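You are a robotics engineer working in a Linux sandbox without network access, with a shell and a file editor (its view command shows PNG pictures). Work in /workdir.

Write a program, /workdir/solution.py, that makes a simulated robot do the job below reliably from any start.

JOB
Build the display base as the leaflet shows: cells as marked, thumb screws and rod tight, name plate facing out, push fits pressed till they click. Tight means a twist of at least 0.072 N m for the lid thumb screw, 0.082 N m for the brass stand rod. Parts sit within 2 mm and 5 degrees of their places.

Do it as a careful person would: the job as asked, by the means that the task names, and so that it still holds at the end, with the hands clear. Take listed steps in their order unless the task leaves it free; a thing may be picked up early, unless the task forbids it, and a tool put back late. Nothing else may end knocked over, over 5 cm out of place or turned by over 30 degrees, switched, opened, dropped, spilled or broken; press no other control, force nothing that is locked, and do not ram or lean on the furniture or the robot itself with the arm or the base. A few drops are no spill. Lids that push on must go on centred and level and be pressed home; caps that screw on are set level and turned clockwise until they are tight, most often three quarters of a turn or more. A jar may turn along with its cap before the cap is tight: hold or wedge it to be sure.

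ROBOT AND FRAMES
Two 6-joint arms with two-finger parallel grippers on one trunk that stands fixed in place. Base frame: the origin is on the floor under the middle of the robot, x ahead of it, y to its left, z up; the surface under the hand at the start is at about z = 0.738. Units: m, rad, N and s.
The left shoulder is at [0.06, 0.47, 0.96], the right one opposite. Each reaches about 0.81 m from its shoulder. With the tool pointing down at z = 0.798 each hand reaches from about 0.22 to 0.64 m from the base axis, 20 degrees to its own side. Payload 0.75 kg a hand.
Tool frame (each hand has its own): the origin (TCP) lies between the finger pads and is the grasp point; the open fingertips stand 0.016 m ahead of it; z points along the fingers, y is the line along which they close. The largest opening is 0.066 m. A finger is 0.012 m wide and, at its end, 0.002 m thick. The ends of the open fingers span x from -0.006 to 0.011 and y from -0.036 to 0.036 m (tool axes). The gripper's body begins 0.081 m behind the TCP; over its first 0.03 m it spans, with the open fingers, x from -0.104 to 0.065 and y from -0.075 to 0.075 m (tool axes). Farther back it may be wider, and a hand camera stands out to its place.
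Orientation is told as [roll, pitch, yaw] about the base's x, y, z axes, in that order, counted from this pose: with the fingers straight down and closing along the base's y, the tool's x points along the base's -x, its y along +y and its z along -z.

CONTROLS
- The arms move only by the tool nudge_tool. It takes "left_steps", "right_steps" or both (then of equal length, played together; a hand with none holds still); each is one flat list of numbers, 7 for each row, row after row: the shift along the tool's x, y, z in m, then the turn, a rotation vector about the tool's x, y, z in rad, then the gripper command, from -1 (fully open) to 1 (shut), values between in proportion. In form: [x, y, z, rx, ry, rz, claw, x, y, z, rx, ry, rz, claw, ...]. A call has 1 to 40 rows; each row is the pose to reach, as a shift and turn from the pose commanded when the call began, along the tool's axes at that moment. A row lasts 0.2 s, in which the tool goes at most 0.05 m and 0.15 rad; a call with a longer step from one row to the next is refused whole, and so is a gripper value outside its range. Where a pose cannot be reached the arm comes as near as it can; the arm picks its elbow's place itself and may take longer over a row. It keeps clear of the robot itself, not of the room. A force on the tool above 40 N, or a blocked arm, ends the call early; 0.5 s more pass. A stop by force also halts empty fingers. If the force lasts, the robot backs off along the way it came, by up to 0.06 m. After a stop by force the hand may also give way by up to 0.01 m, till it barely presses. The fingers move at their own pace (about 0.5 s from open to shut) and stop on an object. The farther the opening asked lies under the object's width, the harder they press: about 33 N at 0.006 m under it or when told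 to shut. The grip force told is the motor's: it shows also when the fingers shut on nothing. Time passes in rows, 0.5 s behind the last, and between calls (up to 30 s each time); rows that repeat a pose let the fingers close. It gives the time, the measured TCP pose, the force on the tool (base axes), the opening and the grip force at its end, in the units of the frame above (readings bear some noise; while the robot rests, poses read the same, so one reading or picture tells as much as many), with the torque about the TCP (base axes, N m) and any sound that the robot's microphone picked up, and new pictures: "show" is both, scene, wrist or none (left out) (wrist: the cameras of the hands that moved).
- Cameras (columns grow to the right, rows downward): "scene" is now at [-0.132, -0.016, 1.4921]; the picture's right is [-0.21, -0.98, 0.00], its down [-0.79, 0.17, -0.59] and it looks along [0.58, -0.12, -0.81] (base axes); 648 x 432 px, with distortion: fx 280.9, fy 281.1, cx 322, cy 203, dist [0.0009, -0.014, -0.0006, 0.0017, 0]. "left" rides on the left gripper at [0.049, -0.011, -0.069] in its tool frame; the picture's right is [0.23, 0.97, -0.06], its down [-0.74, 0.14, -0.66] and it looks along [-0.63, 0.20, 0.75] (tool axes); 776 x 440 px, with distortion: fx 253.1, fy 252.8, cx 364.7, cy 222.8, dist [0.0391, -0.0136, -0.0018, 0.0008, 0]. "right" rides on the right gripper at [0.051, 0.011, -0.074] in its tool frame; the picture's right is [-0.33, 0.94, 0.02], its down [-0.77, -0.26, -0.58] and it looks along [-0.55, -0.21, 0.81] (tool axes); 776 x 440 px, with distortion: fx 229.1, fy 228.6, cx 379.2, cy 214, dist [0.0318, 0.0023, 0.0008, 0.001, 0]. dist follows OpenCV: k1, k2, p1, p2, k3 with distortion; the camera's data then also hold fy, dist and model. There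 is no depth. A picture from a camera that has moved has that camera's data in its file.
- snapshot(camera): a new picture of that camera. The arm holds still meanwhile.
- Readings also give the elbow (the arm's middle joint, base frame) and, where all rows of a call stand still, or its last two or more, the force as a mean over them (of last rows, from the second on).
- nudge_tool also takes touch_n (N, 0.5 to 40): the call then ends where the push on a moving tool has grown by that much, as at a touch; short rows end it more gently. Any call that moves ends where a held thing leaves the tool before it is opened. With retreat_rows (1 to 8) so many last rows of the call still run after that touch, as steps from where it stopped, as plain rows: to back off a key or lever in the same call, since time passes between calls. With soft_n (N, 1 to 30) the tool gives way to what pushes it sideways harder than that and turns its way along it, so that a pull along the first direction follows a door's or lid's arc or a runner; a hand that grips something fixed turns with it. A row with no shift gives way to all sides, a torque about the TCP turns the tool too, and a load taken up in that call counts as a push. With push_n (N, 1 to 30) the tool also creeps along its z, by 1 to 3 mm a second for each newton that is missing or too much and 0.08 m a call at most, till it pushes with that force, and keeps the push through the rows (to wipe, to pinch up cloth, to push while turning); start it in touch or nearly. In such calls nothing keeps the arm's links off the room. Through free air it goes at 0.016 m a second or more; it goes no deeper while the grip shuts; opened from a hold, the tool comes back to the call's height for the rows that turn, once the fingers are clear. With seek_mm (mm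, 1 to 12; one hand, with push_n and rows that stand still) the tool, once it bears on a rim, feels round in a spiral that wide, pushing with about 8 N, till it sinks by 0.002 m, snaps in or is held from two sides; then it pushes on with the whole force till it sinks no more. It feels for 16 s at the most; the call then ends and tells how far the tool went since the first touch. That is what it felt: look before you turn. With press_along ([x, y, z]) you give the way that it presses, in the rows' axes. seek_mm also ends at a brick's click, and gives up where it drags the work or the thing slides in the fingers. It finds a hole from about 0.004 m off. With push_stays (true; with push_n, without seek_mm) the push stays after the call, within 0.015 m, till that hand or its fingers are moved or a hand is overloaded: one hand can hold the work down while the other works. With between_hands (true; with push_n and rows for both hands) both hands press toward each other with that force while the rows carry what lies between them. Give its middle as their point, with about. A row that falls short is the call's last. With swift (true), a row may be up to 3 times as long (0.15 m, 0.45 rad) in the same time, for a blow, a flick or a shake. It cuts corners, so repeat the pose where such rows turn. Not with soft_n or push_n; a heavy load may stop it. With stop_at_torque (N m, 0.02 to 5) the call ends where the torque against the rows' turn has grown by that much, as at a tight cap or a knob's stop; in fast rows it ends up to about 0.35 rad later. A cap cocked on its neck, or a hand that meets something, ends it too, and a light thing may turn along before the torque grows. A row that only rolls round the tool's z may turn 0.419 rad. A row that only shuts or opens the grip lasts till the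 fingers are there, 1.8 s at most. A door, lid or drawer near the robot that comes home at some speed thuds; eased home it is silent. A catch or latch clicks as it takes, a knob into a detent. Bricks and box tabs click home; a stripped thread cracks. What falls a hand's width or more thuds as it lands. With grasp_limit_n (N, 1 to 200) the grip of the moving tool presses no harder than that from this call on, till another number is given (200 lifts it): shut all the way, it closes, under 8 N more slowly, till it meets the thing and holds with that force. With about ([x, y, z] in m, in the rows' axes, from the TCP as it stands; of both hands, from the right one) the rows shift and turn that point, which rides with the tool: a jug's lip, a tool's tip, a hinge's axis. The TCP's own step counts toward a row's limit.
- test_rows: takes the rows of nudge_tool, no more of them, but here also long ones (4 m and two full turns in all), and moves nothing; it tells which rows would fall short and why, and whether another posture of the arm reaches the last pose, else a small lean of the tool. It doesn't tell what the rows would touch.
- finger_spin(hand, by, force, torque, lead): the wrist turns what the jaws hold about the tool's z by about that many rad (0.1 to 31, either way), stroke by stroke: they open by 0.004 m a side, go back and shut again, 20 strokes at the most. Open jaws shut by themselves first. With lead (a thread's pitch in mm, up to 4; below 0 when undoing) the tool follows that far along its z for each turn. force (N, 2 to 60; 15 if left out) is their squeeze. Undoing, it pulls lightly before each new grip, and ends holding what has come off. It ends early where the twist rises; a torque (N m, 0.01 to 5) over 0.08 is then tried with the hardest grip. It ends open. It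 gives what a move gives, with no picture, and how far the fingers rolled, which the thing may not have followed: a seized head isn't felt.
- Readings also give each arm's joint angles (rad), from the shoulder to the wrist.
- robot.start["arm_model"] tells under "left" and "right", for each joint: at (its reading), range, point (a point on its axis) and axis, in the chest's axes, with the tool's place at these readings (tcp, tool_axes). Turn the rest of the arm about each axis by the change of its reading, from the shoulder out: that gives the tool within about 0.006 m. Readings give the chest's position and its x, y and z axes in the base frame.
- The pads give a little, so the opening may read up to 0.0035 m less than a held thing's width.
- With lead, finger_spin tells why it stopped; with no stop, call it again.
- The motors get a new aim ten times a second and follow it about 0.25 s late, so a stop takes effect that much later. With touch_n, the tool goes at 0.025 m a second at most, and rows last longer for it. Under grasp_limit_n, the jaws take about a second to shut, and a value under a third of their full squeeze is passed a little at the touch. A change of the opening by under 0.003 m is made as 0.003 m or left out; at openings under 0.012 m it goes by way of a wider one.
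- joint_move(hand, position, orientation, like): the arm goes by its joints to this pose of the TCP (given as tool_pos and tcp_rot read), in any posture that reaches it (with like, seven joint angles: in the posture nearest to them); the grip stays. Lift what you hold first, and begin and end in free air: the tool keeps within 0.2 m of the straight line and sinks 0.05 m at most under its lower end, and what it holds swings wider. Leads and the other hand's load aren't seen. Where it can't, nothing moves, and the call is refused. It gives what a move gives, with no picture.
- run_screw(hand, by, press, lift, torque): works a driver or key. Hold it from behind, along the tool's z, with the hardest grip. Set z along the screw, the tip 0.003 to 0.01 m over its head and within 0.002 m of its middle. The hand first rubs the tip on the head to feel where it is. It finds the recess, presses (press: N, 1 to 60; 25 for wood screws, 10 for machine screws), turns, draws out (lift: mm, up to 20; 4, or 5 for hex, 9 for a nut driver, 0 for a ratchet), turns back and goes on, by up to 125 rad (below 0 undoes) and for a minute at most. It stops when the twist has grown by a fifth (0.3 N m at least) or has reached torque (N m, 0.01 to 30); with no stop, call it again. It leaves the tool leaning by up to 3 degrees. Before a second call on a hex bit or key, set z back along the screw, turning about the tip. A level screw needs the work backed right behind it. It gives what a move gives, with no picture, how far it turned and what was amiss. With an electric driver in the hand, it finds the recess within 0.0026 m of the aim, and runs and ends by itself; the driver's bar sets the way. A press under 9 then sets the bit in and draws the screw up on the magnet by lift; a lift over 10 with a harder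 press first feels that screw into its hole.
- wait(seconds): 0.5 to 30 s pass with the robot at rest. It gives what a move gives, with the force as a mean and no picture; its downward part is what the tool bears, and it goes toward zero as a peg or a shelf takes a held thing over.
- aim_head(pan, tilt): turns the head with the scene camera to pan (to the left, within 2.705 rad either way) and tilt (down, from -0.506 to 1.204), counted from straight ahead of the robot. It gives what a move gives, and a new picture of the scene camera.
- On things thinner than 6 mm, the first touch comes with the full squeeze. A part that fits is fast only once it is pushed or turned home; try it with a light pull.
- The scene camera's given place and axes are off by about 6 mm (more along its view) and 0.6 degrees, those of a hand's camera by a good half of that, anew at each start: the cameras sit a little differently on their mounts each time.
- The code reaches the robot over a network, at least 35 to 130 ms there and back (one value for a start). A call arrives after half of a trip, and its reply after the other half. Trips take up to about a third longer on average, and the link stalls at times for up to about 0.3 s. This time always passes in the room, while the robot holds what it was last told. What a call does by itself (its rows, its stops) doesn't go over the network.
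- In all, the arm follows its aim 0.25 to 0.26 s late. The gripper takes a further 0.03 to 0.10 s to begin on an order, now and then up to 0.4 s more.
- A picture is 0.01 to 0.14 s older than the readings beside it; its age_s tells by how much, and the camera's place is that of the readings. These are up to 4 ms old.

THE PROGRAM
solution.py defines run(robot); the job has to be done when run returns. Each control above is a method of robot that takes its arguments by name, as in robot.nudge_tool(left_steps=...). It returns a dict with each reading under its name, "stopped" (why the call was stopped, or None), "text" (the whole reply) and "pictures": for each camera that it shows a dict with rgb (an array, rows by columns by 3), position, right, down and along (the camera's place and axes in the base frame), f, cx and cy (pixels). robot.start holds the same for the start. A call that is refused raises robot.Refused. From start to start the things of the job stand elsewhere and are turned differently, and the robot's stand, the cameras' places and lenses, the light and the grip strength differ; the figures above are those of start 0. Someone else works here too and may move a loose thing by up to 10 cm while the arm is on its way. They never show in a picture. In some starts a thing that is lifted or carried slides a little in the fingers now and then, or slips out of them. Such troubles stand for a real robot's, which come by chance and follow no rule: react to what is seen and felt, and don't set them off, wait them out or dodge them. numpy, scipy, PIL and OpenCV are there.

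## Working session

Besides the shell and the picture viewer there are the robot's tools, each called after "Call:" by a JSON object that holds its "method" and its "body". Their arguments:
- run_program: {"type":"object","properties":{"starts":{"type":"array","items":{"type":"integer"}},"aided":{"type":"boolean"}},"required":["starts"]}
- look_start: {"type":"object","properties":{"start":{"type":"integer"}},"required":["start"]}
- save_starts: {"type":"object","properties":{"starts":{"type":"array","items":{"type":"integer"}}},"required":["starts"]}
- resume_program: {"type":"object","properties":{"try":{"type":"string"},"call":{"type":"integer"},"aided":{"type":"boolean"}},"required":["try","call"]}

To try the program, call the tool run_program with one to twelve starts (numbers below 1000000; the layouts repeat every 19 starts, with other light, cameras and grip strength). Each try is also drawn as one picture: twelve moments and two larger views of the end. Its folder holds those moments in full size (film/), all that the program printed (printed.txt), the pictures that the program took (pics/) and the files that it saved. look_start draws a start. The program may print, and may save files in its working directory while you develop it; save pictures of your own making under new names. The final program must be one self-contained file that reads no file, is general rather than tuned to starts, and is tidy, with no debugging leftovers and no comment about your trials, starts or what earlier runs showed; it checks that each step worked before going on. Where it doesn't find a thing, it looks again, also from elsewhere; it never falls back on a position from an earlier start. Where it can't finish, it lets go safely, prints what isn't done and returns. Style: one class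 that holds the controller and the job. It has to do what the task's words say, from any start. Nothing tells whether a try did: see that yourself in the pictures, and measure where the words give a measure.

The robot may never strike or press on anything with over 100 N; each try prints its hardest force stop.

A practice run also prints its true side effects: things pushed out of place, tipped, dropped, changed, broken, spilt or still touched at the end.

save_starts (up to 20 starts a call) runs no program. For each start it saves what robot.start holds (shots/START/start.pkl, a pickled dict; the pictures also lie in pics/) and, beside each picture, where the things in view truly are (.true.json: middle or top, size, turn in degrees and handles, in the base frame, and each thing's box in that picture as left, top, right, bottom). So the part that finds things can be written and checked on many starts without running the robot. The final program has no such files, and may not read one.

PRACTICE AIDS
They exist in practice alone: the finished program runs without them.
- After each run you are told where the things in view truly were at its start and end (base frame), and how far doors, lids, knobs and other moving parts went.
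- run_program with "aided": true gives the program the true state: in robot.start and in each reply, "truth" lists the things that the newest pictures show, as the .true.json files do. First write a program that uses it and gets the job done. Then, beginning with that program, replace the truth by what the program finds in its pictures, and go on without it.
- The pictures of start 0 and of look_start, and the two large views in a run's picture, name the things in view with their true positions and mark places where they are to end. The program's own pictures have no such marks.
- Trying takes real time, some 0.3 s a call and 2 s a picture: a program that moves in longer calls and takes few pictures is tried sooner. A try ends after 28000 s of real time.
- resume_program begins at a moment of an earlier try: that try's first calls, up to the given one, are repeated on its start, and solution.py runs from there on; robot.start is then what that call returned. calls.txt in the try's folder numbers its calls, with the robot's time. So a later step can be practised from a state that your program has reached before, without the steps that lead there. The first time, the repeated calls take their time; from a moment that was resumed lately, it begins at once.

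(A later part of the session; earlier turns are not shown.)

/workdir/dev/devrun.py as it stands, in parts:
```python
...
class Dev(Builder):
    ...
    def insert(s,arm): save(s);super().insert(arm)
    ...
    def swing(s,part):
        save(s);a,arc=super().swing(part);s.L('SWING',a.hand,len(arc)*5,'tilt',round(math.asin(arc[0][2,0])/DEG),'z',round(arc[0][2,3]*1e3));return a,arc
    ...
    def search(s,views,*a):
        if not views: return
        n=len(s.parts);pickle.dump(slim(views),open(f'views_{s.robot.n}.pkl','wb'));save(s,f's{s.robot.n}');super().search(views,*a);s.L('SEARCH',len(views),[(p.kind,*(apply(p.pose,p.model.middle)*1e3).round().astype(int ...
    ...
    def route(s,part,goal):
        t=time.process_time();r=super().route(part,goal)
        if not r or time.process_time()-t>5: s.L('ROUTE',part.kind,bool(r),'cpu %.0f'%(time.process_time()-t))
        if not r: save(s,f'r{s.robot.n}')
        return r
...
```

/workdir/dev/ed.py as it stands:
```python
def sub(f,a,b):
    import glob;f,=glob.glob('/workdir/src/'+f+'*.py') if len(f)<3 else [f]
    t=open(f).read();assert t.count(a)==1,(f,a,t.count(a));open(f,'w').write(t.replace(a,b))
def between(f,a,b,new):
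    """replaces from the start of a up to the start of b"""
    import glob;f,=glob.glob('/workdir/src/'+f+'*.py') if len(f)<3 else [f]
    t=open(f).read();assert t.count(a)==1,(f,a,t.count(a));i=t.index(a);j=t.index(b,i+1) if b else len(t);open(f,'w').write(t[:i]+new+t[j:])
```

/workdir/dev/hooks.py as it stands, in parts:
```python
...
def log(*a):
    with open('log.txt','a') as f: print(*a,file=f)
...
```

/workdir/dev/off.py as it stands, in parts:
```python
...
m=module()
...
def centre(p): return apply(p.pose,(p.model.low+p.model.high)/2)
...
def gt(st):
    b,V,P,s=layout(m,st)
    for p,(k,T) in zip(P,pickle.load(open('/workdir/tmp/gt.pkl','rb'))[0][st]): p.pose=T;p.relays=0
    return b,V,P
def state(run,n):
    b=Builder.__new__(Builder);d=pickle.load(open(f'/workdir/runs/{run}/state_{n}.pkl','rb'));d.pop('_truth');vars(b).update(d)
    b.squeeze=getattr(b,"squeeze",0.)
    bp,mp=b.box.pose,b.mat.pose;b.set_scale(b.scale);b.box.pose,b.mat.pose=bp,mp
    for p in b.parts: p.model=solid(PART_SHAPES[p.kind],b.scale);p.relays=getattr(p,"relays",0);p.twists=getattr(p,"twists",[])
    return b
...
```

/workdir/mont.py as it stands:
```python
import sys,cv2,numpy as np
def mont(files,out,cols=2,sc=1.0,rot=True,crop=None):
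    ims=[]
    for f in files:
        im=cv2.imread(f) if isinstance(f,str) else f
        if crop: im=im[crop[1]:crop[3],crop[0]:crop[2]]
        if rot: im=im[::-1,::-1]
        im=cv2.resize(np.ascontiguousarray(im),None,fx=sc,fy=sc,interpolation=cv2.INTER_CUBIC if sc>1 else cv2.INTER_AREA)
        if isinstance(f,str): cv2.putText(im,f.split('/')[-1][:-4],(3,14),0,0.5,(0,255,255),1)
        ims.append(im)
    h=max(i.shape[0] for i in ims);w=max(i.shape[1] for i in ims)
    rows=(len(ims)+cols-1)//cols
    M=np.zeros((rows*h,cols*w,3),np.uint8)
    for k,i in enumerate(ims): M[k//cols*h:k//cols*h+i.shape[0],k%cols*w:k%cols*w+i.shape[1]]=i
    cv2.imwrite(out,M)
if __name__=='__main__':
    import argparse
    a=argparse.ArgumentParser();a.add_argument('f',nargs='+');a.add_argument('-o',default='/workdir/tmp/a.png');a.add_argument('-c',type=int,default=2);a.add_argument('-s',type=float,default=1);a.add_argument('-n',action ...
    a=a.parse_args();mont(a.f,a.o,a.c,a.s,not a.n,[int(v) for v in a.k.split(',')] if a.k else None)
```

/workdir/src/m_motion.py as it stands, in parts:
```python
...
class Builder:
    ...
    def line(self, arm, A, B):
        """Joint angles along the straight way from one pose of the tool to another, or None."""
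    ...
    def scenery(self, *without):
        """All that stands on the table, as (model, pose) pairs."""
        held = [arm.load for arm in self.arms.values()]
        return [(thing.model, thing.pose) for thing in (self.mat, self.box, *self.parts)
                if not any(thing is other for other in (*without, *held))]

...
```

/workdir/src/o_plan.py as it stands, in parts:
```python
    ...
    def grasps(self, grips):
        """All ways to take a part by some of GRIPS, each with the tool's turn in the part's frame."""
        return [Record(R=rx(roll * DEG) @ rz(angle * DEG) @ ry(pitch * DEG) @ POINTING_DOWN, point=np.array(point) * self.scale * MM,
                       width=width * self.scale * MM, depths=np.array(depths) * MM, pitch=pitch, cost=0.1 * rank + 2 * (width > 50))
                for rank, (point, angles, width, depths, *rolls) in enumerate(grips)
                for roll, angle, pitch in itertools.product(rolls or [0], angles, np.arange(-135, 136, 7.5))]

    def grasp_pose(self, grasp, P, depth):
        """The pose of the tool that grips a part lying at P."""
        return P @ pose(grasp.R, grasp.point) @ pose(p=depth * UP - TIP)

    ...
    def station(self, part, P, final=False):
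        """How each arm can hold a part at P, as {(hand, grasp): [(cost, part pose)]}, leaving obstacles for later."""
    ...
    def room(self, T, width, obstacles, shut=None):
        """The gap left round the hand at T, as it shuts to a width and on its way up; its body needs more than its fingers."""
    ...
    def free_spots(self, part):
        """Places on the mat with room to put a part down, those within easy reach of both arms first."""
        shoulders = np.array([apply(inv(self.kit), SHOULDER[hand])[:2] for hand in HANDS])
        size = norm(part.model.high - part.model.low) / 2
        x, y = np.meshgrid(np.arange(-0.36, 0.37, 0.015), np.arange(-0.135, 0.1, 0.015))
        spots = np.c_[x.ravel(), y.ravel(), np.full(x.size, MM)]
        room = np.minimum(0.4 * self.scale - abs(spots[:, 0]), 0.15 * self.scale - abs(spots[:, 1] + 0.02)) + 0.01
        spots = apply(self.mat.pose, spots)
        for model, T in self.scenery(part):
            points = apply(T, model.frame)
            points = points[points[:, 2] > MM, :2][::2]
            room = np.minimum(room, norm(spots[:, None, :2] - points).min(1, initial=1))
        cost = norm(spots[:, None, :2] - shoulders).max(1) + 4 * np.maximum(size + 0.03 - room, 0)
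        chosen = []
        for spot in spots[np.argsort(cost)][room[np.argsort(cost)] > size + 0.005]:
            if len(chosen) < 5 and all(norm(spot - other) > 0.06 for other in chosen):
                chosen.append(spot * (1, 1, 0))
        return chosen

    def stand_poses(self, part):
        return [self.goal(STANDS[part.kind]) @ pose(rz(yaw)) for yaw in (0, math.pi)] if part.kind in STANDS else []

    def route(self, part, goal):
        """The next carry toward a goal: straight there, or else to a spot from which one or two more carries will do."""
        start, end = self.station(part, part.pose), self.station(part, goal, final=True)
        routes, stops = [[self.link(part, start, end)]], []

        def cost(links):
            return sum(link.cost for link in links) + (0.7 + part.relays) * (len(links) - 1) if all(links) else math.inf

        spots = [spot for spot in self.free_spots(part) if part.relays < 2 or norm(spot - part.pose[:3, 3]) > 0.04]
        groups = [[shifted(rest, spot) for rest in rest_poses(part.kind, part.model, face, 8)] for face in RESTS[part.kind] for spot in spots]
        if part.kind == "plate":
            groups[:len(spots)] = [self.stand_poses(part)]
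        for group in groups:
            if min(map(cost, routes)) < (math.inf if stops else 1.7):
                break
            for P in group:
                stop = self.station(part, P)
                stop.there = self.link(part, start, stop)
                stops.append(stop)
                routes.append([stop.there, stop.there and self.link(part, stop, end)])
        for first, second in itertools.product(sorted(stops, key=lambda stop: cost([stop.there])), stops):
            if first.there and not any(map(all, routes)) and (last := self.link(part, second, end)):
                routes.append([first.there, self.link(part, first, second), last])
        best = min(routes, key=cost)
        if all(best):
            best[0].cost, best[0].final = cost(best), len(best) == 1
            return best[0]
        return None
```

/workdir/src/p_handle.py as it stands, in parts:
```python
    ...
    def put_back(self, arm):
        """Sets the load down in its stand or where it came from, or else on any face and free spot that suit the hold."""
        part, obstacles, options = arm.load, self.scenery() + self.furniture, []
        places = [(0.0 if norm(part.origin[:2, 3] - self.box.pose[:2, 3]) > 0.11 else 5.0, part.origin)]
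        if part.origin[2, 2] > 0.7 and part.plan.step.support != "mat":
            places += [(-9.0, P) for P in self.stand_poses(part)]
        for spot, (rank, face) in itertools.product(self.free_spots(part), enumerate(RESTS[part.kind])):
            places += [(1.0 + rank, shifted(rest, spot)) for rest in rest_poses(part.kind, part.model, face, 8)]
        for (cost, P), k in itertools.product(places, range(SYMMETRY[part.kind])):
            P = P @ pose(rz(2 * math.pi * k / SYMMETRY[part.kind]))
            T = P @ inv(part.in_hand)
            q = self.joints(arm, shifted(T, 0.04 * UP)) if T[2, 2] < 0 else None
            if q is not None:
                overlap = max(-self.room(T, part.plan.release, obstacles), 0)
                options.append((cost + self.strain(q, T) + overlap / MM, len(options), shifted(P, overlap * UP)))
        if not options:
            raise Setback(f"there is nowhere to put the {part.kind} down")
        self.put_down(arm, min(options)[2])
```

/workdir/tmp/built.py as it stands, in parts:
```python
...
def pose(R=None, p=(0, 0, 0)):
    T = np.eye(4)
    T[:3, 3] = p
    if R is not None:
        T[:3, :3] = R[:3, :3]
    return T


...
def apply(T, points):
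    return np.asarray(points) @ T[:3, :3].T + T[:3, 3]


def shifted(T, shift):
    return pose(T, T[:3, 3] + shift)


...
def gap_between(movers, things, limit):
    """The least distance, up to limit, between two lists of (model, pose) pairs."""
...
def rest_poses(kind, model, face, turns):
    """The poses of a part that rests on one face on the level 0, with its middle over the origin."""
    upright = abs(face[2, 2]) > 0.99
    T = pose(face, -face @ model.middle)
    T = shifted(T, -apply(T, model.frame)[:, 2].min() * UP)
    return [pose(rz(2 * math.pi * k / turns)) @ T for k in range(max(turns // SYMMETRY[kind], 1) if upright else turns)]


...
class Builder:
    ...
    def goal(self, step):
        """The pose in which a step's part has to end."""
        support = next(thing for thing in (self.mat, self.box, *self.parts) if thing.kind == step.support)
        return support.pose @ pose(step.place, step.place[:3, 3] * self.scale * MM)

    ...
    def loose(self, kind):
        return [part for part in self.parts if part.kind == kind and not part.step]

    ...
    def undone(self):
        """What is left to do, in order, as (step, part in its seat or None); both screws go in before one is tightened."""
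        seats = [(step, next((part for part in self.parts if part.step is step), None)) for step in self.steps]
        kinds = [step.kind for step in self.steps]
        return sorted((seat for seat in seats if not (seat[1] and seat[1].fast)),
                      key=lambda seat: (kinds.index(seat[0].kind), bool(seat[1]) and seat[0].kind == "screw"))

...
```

View /workdir/runs/046_start110/film.png

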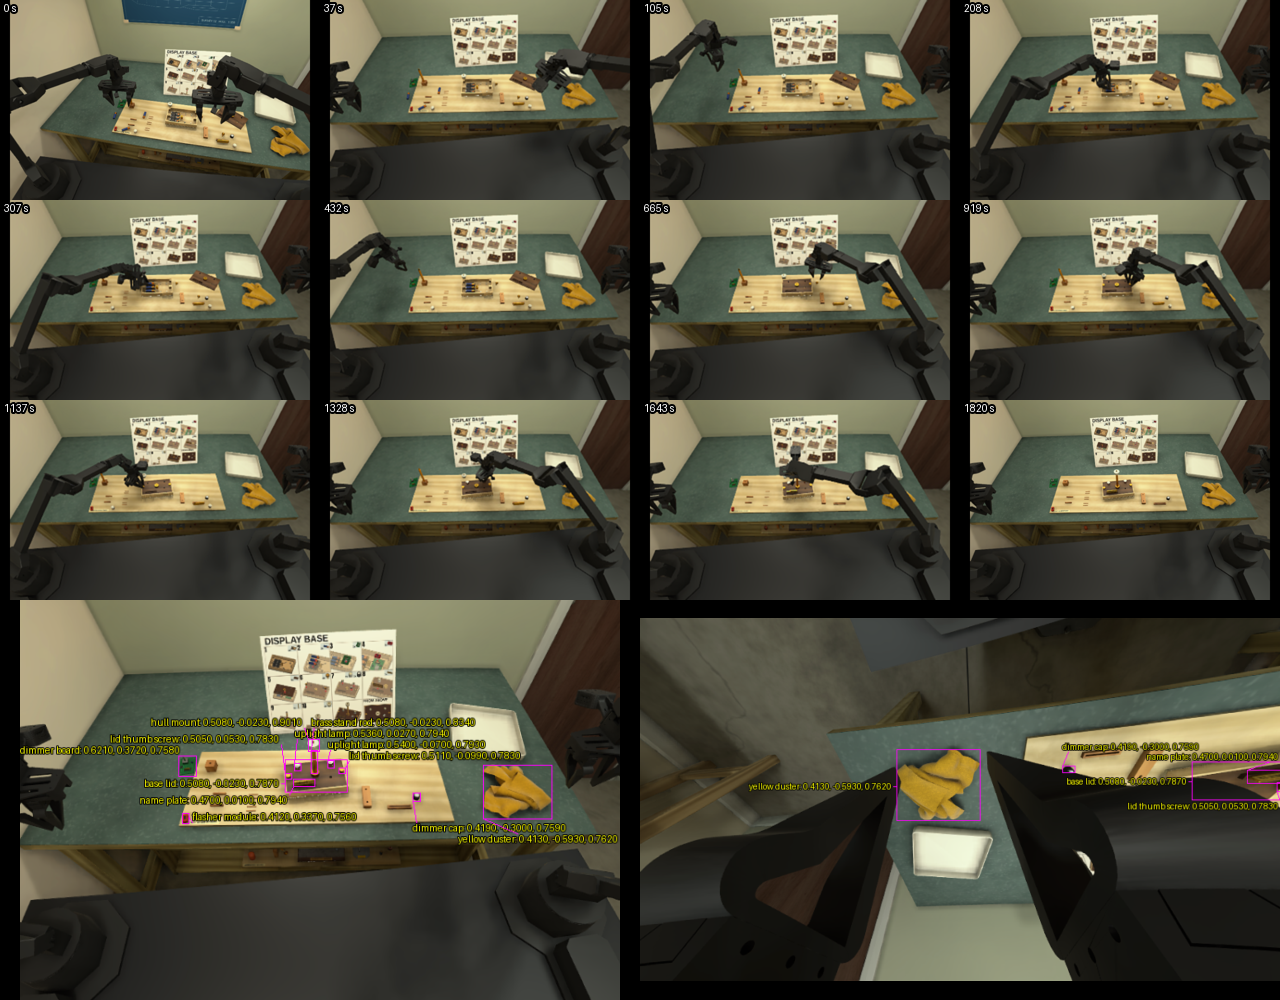

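```bash
cd /workdir && export OMP_NUM_THREADS=1 OPENBLAS_NUM_THREADS=1 && cat > tmp/nr.py <<'E'
import sys;sys.path.insert(0,'/workdir/dev')
from off import *
for a in sys.argv[2:]:
    run,n=a.split(':');kind=sys.argv[1]
    b=state(run,n);p=b.loose(kind)[0];G=b.goal(next(s for s,q in b.undone() if s.kind==kind))
    for name,st in (('start',b.station(p,p.pose)),('end',b.station(p,G,True))):
        print(name,run,n,kind,(p.pose[:3,3]*1e3).round(1),p.pose[2,:3].round(2),len(st.ways),b.squeeze)
        rows=[]
        for key,way in st.ways.items():
            g=st.grasps[key[1]]
            for c,S in way:
                for d in g.depths:
                    T=b.grasp_pose(g,S,d)
                    rows.append((round(b.room(T,g.width+3.5*MM,st.obstacles,g.width)*1e3,1),round(b.room(T,g.width+3.5*MM,b.scenery(p),g.width)*1e3,1),key,g.pitch,round(g.width*1e3),round(d*1e3,1),round(c,2),bool(b.line(b.arms[key[0]],T,shifted(T,.055*UP))),T[2,:3].round(2).tolist()))
        rows.sort(key=lambda r:-r[0])
        for r in rows[:5]: print('  ',*r)
    print([( (mo.low*1e3).round(),(mo.high*1e3).round(),(T[:3,3]*1e3).round()) for mo,T in b.furniture],[(s*1e3).round() for s in b.free_spots(p)])
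E
python tmp/nr.py board 046_start110:r137 046_start110:r209; grep -h 'PICK board' runs/0*_start{15,34,53}/log.txt | cut -c1-150; grep -n -A4 '^RESTS\|^FACES' src/c_models.py | cut -c1-220
```

```text
start 046_start110 r137 board [-399.1   63.3   -3.6] [-0.15  0.03  0.99] 161 0.0
   3.0 3.0 ('left', 17) -7.5 17 3.5 0.03 True [0.02, 0.03, -1.0]
   3.0 3.0 ('left', 17) -7.5 17 2.0 0.03 True [0.02, 0.03, -1.0]
   3.0 3.0 ('left', 17) -7.5 17 0.5 0.03 True [0.02, 0.03, -1.0]
   3.0 3.0 ('left', 18) 0.0 17 3.5 0.06 True [0.15, 0.03, -0.99]
   3.0 3.0 ('left', 18) 0.0 17 2.0 0.06 True [0.15, 0.03, -0.99]
end 046_start110 r137 board [-399.1   63.3   -3.6] [-0.15  0.03  0.99] 47 0.0
   3.0 3.0 ('right', 19) 7.5 17 3.5 0.1 True [0.13, 0.0, -0.99]
   3.0 3.0 ('right', 19) 7.5 17 2.0 0.1 True [0.13, 0.0, -0.99]
   3.0 3.0 ('right', 19) 7.5 17 0.5 0.1 True [0.13, 0.0, -0.99]
   3.0 3.0 ('right', 20) 15.0 17 3.5 0.19 True [0.26, 0.0, -0.97]
   3.0 3.0 ('right', 20) 15.0 17 2.0 0.19 True [0.26, 0.0, -0.97]
[(array([-208.,    0.,    0.]), array([324.,  60., 330.]), array([  0., 220.,  -9.]))] [array([-165.,   60.,    0.]), array([195.,   2.,   0.]), array([-225.,   60.,    0.])]
start 046_start110 r209 board [-399.2   64.9   -3.9] [-0.14  0.02  0.99] 159 0.0045000000000000005
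   3.0 3.0 ('left', 17) -7.5 17 3.5 0.03 True [0.0, 0.02, -1.0]
   3.0 3.0 ('left', 17) -7.5 17 2.0 0.03 True [0.0, 0.02, -1.0]
   3.0 3.0 ('left', 17) -7.5 17 0.5 0.03 True [0.0, 0.02, -1.0]
   3.0 3.0 ('left', 18) 0.0 17 3.5 0.06 True [0.14, 0.02, -0.99]
   3.0 3.0 ('left', 18) 0.0 17 2.0 0.06 True [0.14, 0.02, -0.99]
end 046_start110 r209 board [-399.2   64.9   -3.9] [-0.14  0.02  0.99] 48 0.0045000000000000005
   3.0 3.0 ('right', 18) 0.0 17 3.5 2.62 False [0.0, 0.0, -1.0]
   3.0 3.0 ('right', 18) 0.0 17 2.0 2.62 False [0.0, 0.0, -1.0]
   3.0 3.0 ('right', 18) 0.0 17 0.5 2.62 False [0.0, 0.0, -1.0]
   3.0 3.0 ('right', 19) 7.5 17 3.5 0.1 True [0.13, 0.0, -0.99]
   3.0 3.0 ('right', 19) 7.5 17 2.0 0.1 True [0.13, 0.0, -0.99]
[(array([-208.,    0.,    0.]), array([324.,  60., 330.]), array([  0., 220.,  -9.]))] [array([-164.,   61.,    0.]), array([195.,  -1.,   0.]), array([-224.,   61.,    0.])]
183:FACES = {"cell": [ON_SIDE], "board": [UPRIGHT], "lid": [UPRIGHT], "rod": [UPRIGHT, ON_SIDE],
184-         "flasher": [UPRIGHT, rx(math.pi / 2), ON_HEAD], "plate": [UPRIGHT, rx(-math.pi / 2), rx(math.pi / 2)],
185-         "screw": [ON_SIDE, ry(70 * DEG), ON_HEAD, UPRIGHT], "lamp": [UPRIGHT, ON_SIDE],
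186-         "cap": [UPRIGHT, ON_SIDE, ON_HEAD], "mount": [UPRIGHT, ry(70 * DEG), ry(150 * DEG)]}
187:RESTS = {**FACES, "screw": FACES["screw"][1:3], "rod": [ON_SIDE]}
188-
189-
190-def rest_poses(kind, model, face, turns):
191-    """The poses of a part that rests on one face on the level 0, with its middle over the origin."""
```

```bash
cd /workdir; cat tmp/u4.py; cat dev/mock.py | cut -c1-260; sed -n 186,200p src/c_models.py; grep -n -A22 '^def gap_between' src/b_solid.py; python - <<'E'
import re,glob,collections
D=collections.defaultdict(dict)
for f in glob.glob('/workdir/runs/0[234]*/log.txt'):
    s=int(f.split('start')[1].split('/')[0]);m=re.search(r'box \[(\S+), (\S+)\] (\S+)',open(f).read())
    if m and 'calib' in open(f).read(3000): D[s%19][s]=m.groups()
for l in sorted(D): print(l,' | '.join(' '.join(v) for v in D[l].values()))
E
```

```text
import sys;sys.path.insert(0,'/workdir/dev')
from off import *
def desc(b,p,plan): return f"{plan.arm.hand[0]}{plan.cost:.1f}"+','.join(f"{round(math.asin(b.grasp_pose(plan.grasp,S,0)[2,0])/DEG):+d}" for S in (plan.start,plan.end))
for st in map(int,sys.argv[1:]):
    b,V,P=gt(st);b.parts=P;t=time.time();out=[]
    for a in b.arms.values(): a.fix=np.eye(4)
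    for p in P: p.step=None
    for step in STEPS:
        s=''
        for k in range(4):
            c=[(pl.cost,i,pl,p) for i,p in enumerate(b.loose(step.kind)) if (pl:=b.route(p,b.goal(step)))]
            if not c: s+='NONE';p=(b.loose(step.kind)+[None])[0];break
            _,_,pl,p=min(c);s+=desc(b,p,pl)
            if pl.final: break
            s+='>';p.pose=pl.end
        if p: p.pose=b.goal(step);p.step=step
        out.append(step.kind[:2]+':'+s)
    print(st,*out,'%.0fs'%(time.time()-t),flush=True)
from hooks import *
NAMES={'base lid':'lid','name plate':'plate','battery cell':'cell','dimmer board':'board','flasher module':'flasher','lid thumb screw':'screw','dimmer cap':'cap','uplight lamp':'lamp','brass stand rod':'rod','hull mount':'mount'}
def truths(st):
    L=[]
    for c in ('scene','left','right'):
        for t in json.load(open(f'/workdir/shots/{st%19}/pics/000_{c}.true.json'))['things']:
            if not any(t['name']==u['name'] and t['centre']==u['centre'] for u in L): L.append(t)
    return L
def true_kit(m,L):
    tr={t['name']:t for t in L};b=tr['display base box']
    return m.pose(m.rz(b['yaw']*m.DEG),(*b['centre'][:2],b['foot_top_z'][0])),tr['display base board']['size'][0]/.8
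def true_parts(m,L,s):
    K,_=true_kit(m,L);out=[];np=m.np
    for t in L:
        k=NAMES.get(t['name'])
        if not k: continue
        mod=m.solid(m.PART_SHAPES[k],s);R=m.rz(t['yaw']*m.DEG)
        if k=='cell': R=R@m.ry(np.pi/2)
        elif t['tilt']>50: R=R@m.rz(np.pi/2)@m.ry(np.pi/2)
        out.append(m.Record(kind=k,model=mod,pose=m.inv(K)@m.pose(R,t['centre'])@m.pose(p=-(mod.low+mod.high)/2),tilt=t['tilt'],seat=None))
    return out
def mock(m,st):
    L=truths(st);b=m.Builder(m.Record(start=pickle.load(open(f'/workdir/shots/{st}/start.pkl','rb'))));b.kit,s=true_kit(m,L);b.set_scale(s)
    b.parts=true_parts(m,L,s);v=m.make_view(b.robot.start['pictures']['scene']);b.furniture=m.find_leaflet(m.moved_view(v,m.inv(m.find_kit(v)[0])));return b
def load_run(m,run,name='survey'):
    np=m.np;b=m.Builder.__new__(m.Builder);d=pickle.load(open(f'/workdir/runs/{run}/state_{name}.pkl','rb'));d.pop('_truth');vars(b).update(d);b.set_scale(b.scale)
    V=pickle.load(open(f'/workdir/runs/{run}/views.pkl','rb'))
    for v in V: v.rgb=v.rgb.astype(np.float32);v.log=np.log(v.rgb+12);v.arm=b.arms[v.arm]
    return b,V

def survey_run(st): return {0:'007',13:'007'}.get(st,'011' if st<10 else '012')+f'_start{st}'
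def layout(m,st):
    b,V=load_run(m,survey_run(st));L=truths(st);K,s=true_kit(m,L);return b,V,true_parts(m,L,s),s
         "cap": [UPRIGHT, ON_SIDE, ON_HEAD], "mount": [UPRIGHT, ry(70 * DEG), ry(150 * DEG)]}
RESTS = {**FACES, "screw": FACES["screw"][1:3], "rod": [ON_SIDE]}


def rest_poses(kind, model, face, turns):
    """The poses of a part that rests on one face on the level 0, with its middle over the origin."""
    upright = abs(face[2, 2]) > 0.99
    T = pose(face, -face @ model.middle)
    T = shifted(T, -apply(T, model.frame)[:, 2].min() * UP)
    return [pose(rz(2 * math.pi * k / turns)) @ T for k in range(max(turns // SYMMETRY[kind], 1) if upright else turns)]


85:def gap_between(movers, things, limit):
86-    """The least distance, up to limit, between two lists of (model, pose) pairs."""
87-    gap = limit
88-    for (mover, A), (model, B) in itertools.product(movers, things):
89-        T = inv(B) @ A
90-        tips = apply(T, mover.frame if len(mover.drums) else mover.corners.reshape(-1, 3))
91-        if (tips.min(0) > model.high + gap).any() or (tips.max(0) < model.low - gap).any():
92-            continue
93-        for body, points in ((model, tips), (mover, apply(inv(T), model.frame))):
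94-            points = points[((points > body.low - gap) & (points < body.high + gap)).all(1)]
95-            gap = distances(body, points).min(initial=gap)
96-    return gap
97-
98-
99-def cast_one(model, origin, rays):
100-    """Where rays from one point enter the shapes of a model: ray, distance, shape and face of each hit."""
101-    to_middle = model.middles - origin
102-    along = rays @ to_middle.T
103-    ray, shape = np.nonzero(((to_middle ** 2).sum(1) - along ** 2 < model.radii ** 2) & (along > -model.radii))
104-    enter, leave, face = np.zeros(len(ray)), np.zeros(len(ray)), np.zeros(len(ray), int)
105-    boxy = shape < model.blocks
106-    if boxy.any():
107-        slope = np.einsum("nfk,nk->nf", model.normals[shape[boxy]], rays[ray[boxy]]) + 1e-15
0 0.488 -0.09 -86.0 | 0.488 -0.09 -86.0 | 0.488 -0.089 -86.0
1 0.484 -0.115 -86.0 | 0.483 -0.116 -86.0 | 0.484 -0.115 -86.0 | 0.484 -0.115 -86.0
2 0.434 -0.055 -89.0 | 0.434 -0.055 -89.0 | 0.434 -0.055 -89.0
3 0.44 -0.171 -89.0 | 0.44 -0.171 -89.0 | 0.44 -0.171 -89.0
4 0.432 -0.176 -93.0 | 0.432 -0.175 -93.0 | 0.432 -0.176 -93.0
5 0.473 -0.045 -85.0 | 0.473 -0.045 -86.0
6 0.456 -0.188 -90.0 | 0.456 -0.187 -90.0 | 0.455 -0.188 -89.0 | 0.456 -0.187 -90.0
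7 0.492 -0.067 -89.0 | 0.492 -0.067 -89.0 | 0.492 -0.067 -89.0 | 0.491 -0.067 -89.0 | 0.492 -0.067 -89.0 | 0.491 -0.068 -89.0
8 0.441 -0.178 -89.0 | 0.441 -0.179 -89.0 | 0.441 -0.178 -89.0 | 0.441 -0.178 -89.0
9 0.405 -0.029 -89.0 | 0.406 -0.029 -89.0 | 0.406 -0.029 -89.0 | 0.406 -0.029 -89.0
10 0.473 -0.137 -87.0 | 0.473 -0.137 -87.0 | 0.473 -0.137 -87.0 | 0.473 -0.137 -87.0
11 0.44 -0.089 -96.0 | 0.44 -0.089 -96.0
12 0.468 -0.091 -93.0 | 0.468 -0.091 -93.0
13 0.452 -0.026 -87.0 | 0.452 -0.026 -87.0 | 0.452 -0.026 -87.0
14 0.469 -0.099 -90.0 | 0.469 -0.1 -90.0 | 0.469 -0.099 -90.0
15 0.524 -0.019 -94.0 | 0.522 -0.02 -95.0 | 0.522 -0.02 -95.0
16 0.483 -0.08 -89.0 | 0.483 -0.08 -89.0
17 0.462 -0.125 -86.0 | 0.462 -0.125 -86.0
18 0.47 -0.087 -83.0 | 0.469 -0.086 -83.0
```

```bash
cd /workdir && export OMP_NUM_THREADS=1 OPENBLAS_NUM_THREADS=1 && PYTHONPATH=dev python - <<'E'
from ed import *
sub('o','''[room[np.argsort(cost)] > size + 0.005]:''','''[room[np.argsort(cost)] > min(size, 0.015 + size / 3) + 0.005]:''')
sub('o','''        return chosen

''','''        return chosen

    def resting(self, part, face, spot):
        """The poses in which a part can lie on one face at a spot, clear of its neighbours."""
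        poses = [shifted(rest, spot) for rest in rest_poses(part.kind, part.model, face, 8)]
        return [P for P in poses if gap_between([(part.model, P)], self.scenery(part, self.mat), 6 * MM) > 5 * MM]

''')
sub('o','''        groups = [[shifted(rest, spot) for rest in rest_poses(part.kind, part.model, face, 8)] for face in RESTS[part.kind] for spot in spots]
''','''        groups = [self.resting(part, face, spot) for face in RESTS[part.kind] for spot in spots]
''')
sub('p','''            places += [(1.0 + rank, shifted(rest, spot)) for rest in rest_poses(part.kind, part.model, face, 8)]
''','''            places += [(1.0 + rank, P) for P in self.resting(part, face, spot)]
''')
E
cat > tmp/nr2.py <<'E'
import sys,time;sys.path.insert(0,'/workdir/dev')
from off import *
for run,n,kind in (('046_start110','r137','board'),):
    b=state(run,n);p=b.loose(kind)[0];t=time.time()
    pl=b.route(p,b.goal(next(s for s in b.steps if s.kind==kind)))
    print(run,n,pl and (round(pl.cost,2),pl.final,pl.arm.hand,pl.grasp.pitch,round(pl.grasp.width*1e3),pl.depth*1e3,pl.end[:3,3]*1e3),round(time.time()-t,1),[(s*1e3).round() for s in b.free_spots(p)])
E
python tmp/nr2.py
cat > tmp/mc.py <<'E'
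"""mc.py seeds : planner on made-up layouts"""
import sys;sys.path.insert(0,'/workdir/dev')
from off import *
def desc(b,p,plan): return f"{plan.arm.hand[0]}{plan.cost:.1f}"+','.join(f"{round(math.asin(b.grasp_pose(plan.grasp,S,0)[2,0])/DEG):+d}" for S in (plan.start,plan.end))
def made(seed):
    R=np.random.default_rng(seed);st=seed%19
    b,V,P=gt(st);b.parts=P;b.squeeze=0.;b.steps=copy.deepcopy(STEPS)
    for a in b.arms.values(): a.fix=np.eye(4)
    for p in P: p.step=None;p.fast=False
    b.kit=pose(rz(R.uniform(-97,-82)*DEG),(R.uniform(.40,.54),R.uniform(-.2,-.0),b.kit[2,3]))
    for p in P:
        if p.kind=='rod': continue
        for _ in range(30):
            c=centre(p);M=pose(rz(R.uniform(0,6.28)),c+np.r_[R.normal(size=2)*.03,0])@pose(p=-c)@p.pose;c=apply(M,p.model.middle)
            if abs(c[0])<.4*b.scale and -.165*b.scale<c[1]<.125*b.scale:
                M=shifted(M,-apply(M,p.model.frame)[:,2].min()*UP)
                if gap_between([(p.model,shifted(M,7*MM*UP))],b.scenery(p),6*MM)>5*MM and gap_between([(p.model,M)],b.scenery(p,b.mat),6*MM)>5*MM: p.pose=M;break
    return b
if __name__=='__main__':
  for seed in map(int,sys.argv[1:]):
    b=made(seed);t=time.time();out=[]
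    for step in b.steps:
        s='';b.squeeze=0.
        for k in range(7):
            c=[(pl.cost,i,pl,p) for i,p in enumerate(b.loose(step.kind)) if (pl:=b.route(p,b.goal(step)))]
            if not c:
                p=(b.loose(step.kind)+[None])[0]
                if p and b.squeeze<4*MM: b.squeeze+=1.5*MM;s+='~';continue
                s+='NONE' if p else 'absent';break
            _,_,pl,p=min(c);s+=desc(b,p,pl);b.squeeze=0.
            if pl.final: break
            s+='>';p.pose=pl.end;p.relays+=1
        b.squeeze=0.
        if p:
            p.pose=b.goal(step);p.step=step
            if p.kind in THREADS:
                try: a,arc=b.swing(p);s+=f'/{a.hand[0]}{len(arc)*5}'
                except Setback: s+='/NOSWING'
        out.append(step.kind[:2]+':'+s)
    print(seed,'%.2f %.2f'%tuple(b.kit[:2,3]),*out,'%.0fs'%(time.time()-t),flush=True)
E
(timeout 560 python tmp/mc.py $(seq 0 2 40) > tmp/mc0.txt 2>&1 & timeout 560 python tmp/mc.py $(seq 1 2 40) > tmp/mc1.txt 2>&1; wait); cat tmp/mc0.txt tmp/mc1.txt | cut -c1-330
```

```text
046_start110 r137 (np.float64(1.08), False, 'left', np.float64(0.0), 17, np.float64(3.5), array([ -14.11, -119.13,    0.  ])) 1.0 [array([ -14., -119.,    0.]), array([  46., -119.,    0.]), array([ -74., -119.,    0.]), array([-165.,   60.,    0.]), array([195.,   2.,   0.])]
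0 0.44 -0.19 ce:r0.1-2,+0 ce:l1.0-7,-8>r0.0+0,+0 ce:l1.0+0,+0>r0.0+0,+0 bo:r0.8+15,+15 fl:r0.7-16,-15 li:r0.0+0,+0 sc:r1.9+2,+20>r1.1+40,-30/r340 sc:r1.9+2,+20>r1.1+40,-30/r340 la:r0.0+0,+0 la:r0.0+0,+0 ca:r0.0+1,+0 pl:r0.1+7,+7 ro:r2.1-53,-52/r340 mo:l0.8-8,-7>r0.0+0,+0 62s
2 0.44 -0.04 ce:l0.1+0,+0 ce:r0.4-7,-8 ce:l0.5+15,+15 bo:l1.3+41,+30 fl:l1.5-23,-22>r0.2+0,+0 li:r0.0+0,+0 sc:r1.9+41,-45/r340 sc:r2.0+12,-5>l1.2+40,-30/l185 la:r0.4+15,+15 la:r0.0+1,+0 ca:l0.9-30,-30 pl:r0.1+0,+0 ro:l0.4-22,-22/r340 mo:r0.2+9,+7 20s
4 0.47 -0.00 ce:l0.1+0,+0 ce:l0.1-1,+0 ce:l0.5-7,-8 bo:l0.7+22,+22 fl:l1.2-30,-30 li:r0.2+8,+7 sc:r1.6+51,-38/r335 sc:r1.8+44,-45/l340 la:r0.7-29,-30 la:r0.1-8,-7 ca:l0.6-22,-22 pl:r0.3-15,-15 ro:l0.3-15,-15/r145 mo:l0.4-22,-22 15s
6 0.45 -0.13 ce:r0.2+1,+0 ce:l1.1-14,-15>r0.1+0,+0 ce:l1.1+2,+0>r0.1+0,+0 bo:l0.7+0,+0>r0.0+0,+0 fl:l1.5-23,-22>r0.2+0,+0 li:r0.0+0,+0 sc:r2.0+44,-45/r335 sc:r2.1+38,-52/r340 la:r0.0-1,+0 la:r0.9-30,-30 ca:r0.0+1,+0 pl:r0.0+0,+0 ro:l1.1-38,-38/r340 mo:r0.2-15,-15 52s
8 0.54 -0.14 ce:l1.1-7,-8>r0.2+0,+0 ce:r1.3-30,-30 ce:~~l6.6-43,-45>r0.7+15,+15 bo:l1.0-14,-7>r0.0+0,+0 fl:l3.0+37,+38>r0.2+0,+0 li:r0.0+0,+0 sc:l2.0-6,+12>r1.2+40,-30/r335 sc:r2.0+38,-52/r125 la:r0.3+14,+15 la:r0.0+0,+0 ca:l1.9+44,-45>r0.0+0,+0 pl:r0.0+0,+0 ro:l4.1-67,-68/r190 mo:~~~NONE 145s
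10 0.43 -0.03 ce:l0.1+0,+0 ce:l0.1+0,+0 ce:l1.2-1,+0 bo:l0.7+0,+0>r0.0+0,+0 fl:l1.3-30,-30 li:r0.0+0,+0 sc:r1.8+42,-45/r340 sc:r2.0+36,-52/l335 la:r0.2-15,-15 la:r0.0+0,+0 ca:l0.6-24,-22 pl:r0.0+1,+0 ro:l0.2-15,-15/r335 mo:l0.4-22,-22 20s
12 0.53 -0.16 ce:l1.4-22,-22>r0.0+0,+0 ce:l1.6-23,-22>r0.2+0,+0 ce:l2.7+1,+0>r0.4-15,-15 bo:r0.7-29,-22 fl:r0.2+0,+0 li:r0.0+0,+0 sc:r1.8+7,-12>r1.0+47,-22/r340 sc:r2.0-8,+12>r1.0+47,-22/r145 la:r0.3-13,-15 la:l1.0-22,-22>r0.0+0,+0 ca:r0.0+1,+0 pl:r0.0+0,+0 ro:l5.1+60,-30>r2.6+22,-68/r340 mo:r0.2-15,-15 88s
14 0.45 -0.06 ce:r0.0+0,+0 ce:l0.4-11,-15 ce:l0.6+16,+15 bo:l0.7+0,+0>r0.0+0,+0 fl:l1.0+0,+0>r0.2+0,+0 li:r0.0+0,+0 sc:r1.9+44,-45/r335 sc:r1.8+44,-45/l155 la:r0.3-15,-15 la:r1.1-36,-38 ca:r0.0-1,+0 pl:r0.1-1,+0 ro:l0.6-20,-22/r340 mo:l0.7-30,-30 18s
16 0.46 -0.18 ce:r0.3-6,-8 ce:l0.8-1,+0>r0.0+0,+0 ce:l1.4+6,+8>r0.0+0,+0 bo:r0.9-30,-30 fl:l1.0+0,+0>r0.2+0,+0 li:r0.0+0,+0 sc:r1.7+43,-45/r340 sc:r2.0-6,+12>r1.1+40,-30/r340 la:r0.0+0,+0 la:r0.1-1,+0 ca:l1.3-22,-22>r0.0+0,+0 pl:r0.1+6,+7 ro:l2.8-52,-52/r335 mo:r0.6-23,-22 61s
18 0.50 -0.14 ce:r0.4-15,-15 ce:l1.0+8,+8>r0.0+0,+0 ce:l2.0+0,+0>r0.1+0,+0 bo:l0.9-8,-7>r0.0+0,+0 fl:l1.5-22,-22>r0.2+0,+0 li:r0.0+0,+0 sc:r1.9+6,-12>r1.0+47,-22/r340 sc:r2.0-8,+12>r1.0+47,-22/r340 la:r0.1+0,+0 la:r0.0-2,+0 ca:r0.0+0,+0 pl:r0.0+0,+0 ro:l3.1-60,-60/r335 mo:r0.8-30,-30 74s
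1 0.53 -0.17 ce:r0.1+0,+0 ce:l1.2-15,-15>r0.2+0,+0 ce:l3.2-22,-22>r0.5-15,-15 bo:l1.1-14,-15>r0.0+0,+0 fl:l1.8-29,-30>r0.2+0,+0 li:r0.0+0,+0 sc:r1.9+37,-52/r340 sc:r1.9-2,-20>r1.1+40,-30/r150 la:r0.3-15,-15 la:r1.5-43,-45 ca:r0.0+0,+0 pl:r0.0+1,+0 ro:l4.9+45,-45>r2.2+75,-15/r335 mo:l1.5-38,-38>r0.1+0,+0 55s
3 0.43 -0.04 ce:l0.1-1,+0 ce:l0.3-8,-8 ce:l0.7+22,+22 bo:l1.1+35,+30 fl:l1.3+30,+30 li:r0.0+0,+0 sc:r2.0+7,-12>l1.2+40,-30/r340 sc:r2.1+0,+20>l1.1+40,-30/l335 la:l0.2-14,-15 la:r0.1+8,+7 ca:r0.0+0,+0 pl:r0.3+0,+0 ro:l0.3-15,-15/r340 mo:l0.4-22,-22 24s
5 0.51 -0.10 ce:l0.9+0,+0>r0.2+0,+0 ce:l1.3+29,+30 ce:l1.8+0,+0>r0.7-22,-22 bo:l0.8-4,+0>r0.0+0,+0 fl:l1.1+0,+0>r0.2+0,+0 li:r0.1+0,+0 sc:r1.5+67,-22/r335 sc:r1.8+45,-45/r130 la:r0.4+12,+15 la:r1.6-46,-45 ca:r0.0+1,+0 pl:r0.0+0,+0 ro:l1.4-45,-45/r175 mo:l1.4-44,-45 43s
7 0.53 -0.04 ce:l0.6-22,-22 ce:l1.1-30,-30 ce:~l2.0+23,+22 bo:l0.8-1,+0>r0.1-7,-7 fl:l1.6+0,+0>r0.7-15,-15 li:r0.4-15,-15 sc:r1.9+43,-45/r340 sc:r1.9-7,+12>l1.1+40,-30/l115 la:r0.8+28,+30 la:r0.2-15,-15 ca:l1.6+45,+45 pl:r0.5-23,-22 ro:l1.0-37,-38/r125 mo:l1.0-37,-38 81s
9 0.44 -0.08 ce:l0.6-14,-15 ce:l0.7+22,+22 ce:l1.0+1,+0>r0.3+0,+0 bo:l0.8-3,+0>r0.0+0,+0 fl:r0.9+22,+22 li:r0.0+0,+0 sc:r1.9+43,-45/r335 sc:r2.0+0,-20>l1.2+40,-30/r145 la:r0.1-7,-7 la:r0.0-1,+0 ca:l1.2-36,-38 pl:r0.1+0,+0 ro:l0.7-30,-30/r340 mo:l0.7-29,-30 31s
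11 0.47 -0.08 ce:l0.7-23,-22 ce:l1.0+0,+0>r0.2+0,+0 ce:l1.4+7,+8>r0.4-8,-8 bo:l0.8+0,+0>r0.0+0,+0 fl:l1.2-8,-7>r0.2+0,+0 li:r0.0+0,+0 sc:r2.0+44,-45/r340 sc:r2.1+1,+20>l1.2+40,-30/r140 la:r0.3-14,-15 la:l0.7+2,+0>r0.0+0,+0 ca:r0.0+0,+0 pl:r0.0+0,+0 ro:l0.9-30,-30/r340 mo:l1.0-37,-38 51s
13 0.52 -0.04 ce:l0.4-14,-15 ce:l0.5+14,+15 ce:l0.9-21,-22 bo:l1.1-10,-22>r0.0+0,+0 fl:l1.3+0,+0>r0.4+7,+7 li:r0.4-15,-15 sc:r1.5+59,-30/r340 sc:r1.9+36,-52/l145 la:l0.4-22,-22 la:r0.2-14,-15 ca:r0.0+0,+0 pl:r0.3-16,-15 ro:l0.7-30,-30/r140 mo:r1.2+37,+38 17s
15 0.51 -0.13 ce:l0.9+1,+0>r0.1+0,+0 ce:l1.0+0,+0>r0.2+0,+0 ce:l1.5-15,-15>r0.4+8,+8 bo:l1.2-8,-15>r0.0+0,+0 fl:l1.1-8,-7>r0.2+0,+0 li:r0.0+0,+0 sc:r1.9+44,-45/r340 sc:r2.6+6,-12>r1.2+40,-30/r150 la:r0.2+5,+7 la:r0.2+8,+7 ca:r0.0-1,+0 pl:r0.1+0,+0 ro:l3.0-60,-60/r335 mo:r0.8-30,-30 78s
17 0.42 -0.09 ce:l0.2+7,+8 ce:l0.4-14,-15 ce:l0.5+15,+15 bo:l0.9-2,+7>r0.0+0,+0 fl:r0.8+15,+15 li:r0.0+0,+0 sc:r1.9+37,-52/r340 sc:r2.0-2,+20>r1.2+40,-30/r340 la:r0.0-1,+0 la:r0.1+7,+7 ca:l1.2-37,-38 pl:r0.0+0,+0 ro:l0.7-30,-30/r335 mo:l0.7-30,-30 19s
19 0.53 -0.15 ce:r0.8+24,+22 ce:l1.3-7,-8>r0.4-8,-8 ce:l1.5-8,-8>r0.5+15,+15 bo:l0.8-7,-7>r0.0+0,+0 fl:l1.1+0,+0>r0.2+0,+0 li:r0.0+0,+0 sc:r1.8-13,+5>r1.0+47,-22/r340 sc:r1.8-13,+5>r1.0+47,-22/r135 la:r0.2-15,-15 la:r0.7-28,-30 ca:r0.0+0,+0 pl:r0.0+0,+0 ro:l4.1-67,-68/r340 mo:l1.1-22,-22>r0.1-7,-7 57s
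21 0.48 -0.06 ce:r0.4-7,-8 ce:l0.7+22,+22 ce:l2.0+7,+8>r0.9+22,+22 bo:l0.8+3,-7>r0.0+0,+0 fl:l1.6-22,-22>r0.3-7,-7 li:r0.3-8,-7 sc:r2.0-12,+5>r1.2+40,-30/r335 sc:r2.1-11,+5>r1.1+40,-30/l135 la:r0.4-22,-22 la:r0.1-7,-7 ca:l1.4+37,+38 pl:r0.1-8,-7 ro:l0.8-29,-30/r160 mo:r0.5-21,-22 37s
23 0.49 -0.17 ce:r0.0+0,+0 ce:l1.0-7,-8>r0.0+0,+0 ce:l2.1+8,+8>r0.0+0,+0 bo:r0.0+0,+0 fl:r1.1+22,+22 li:r0.0+0,+0 sc:r1.8+44,-45/r340 sc:r1.8+6,-12>r1.0+47,-22/r340 la:r0.0+1,+0 la:r0.0+0,+0 ca:r0.6-23,-22 pl:r0.0+0,+0 ro:r3.2-60,-60/r335 mo:r0.2-16,-15 56s
```

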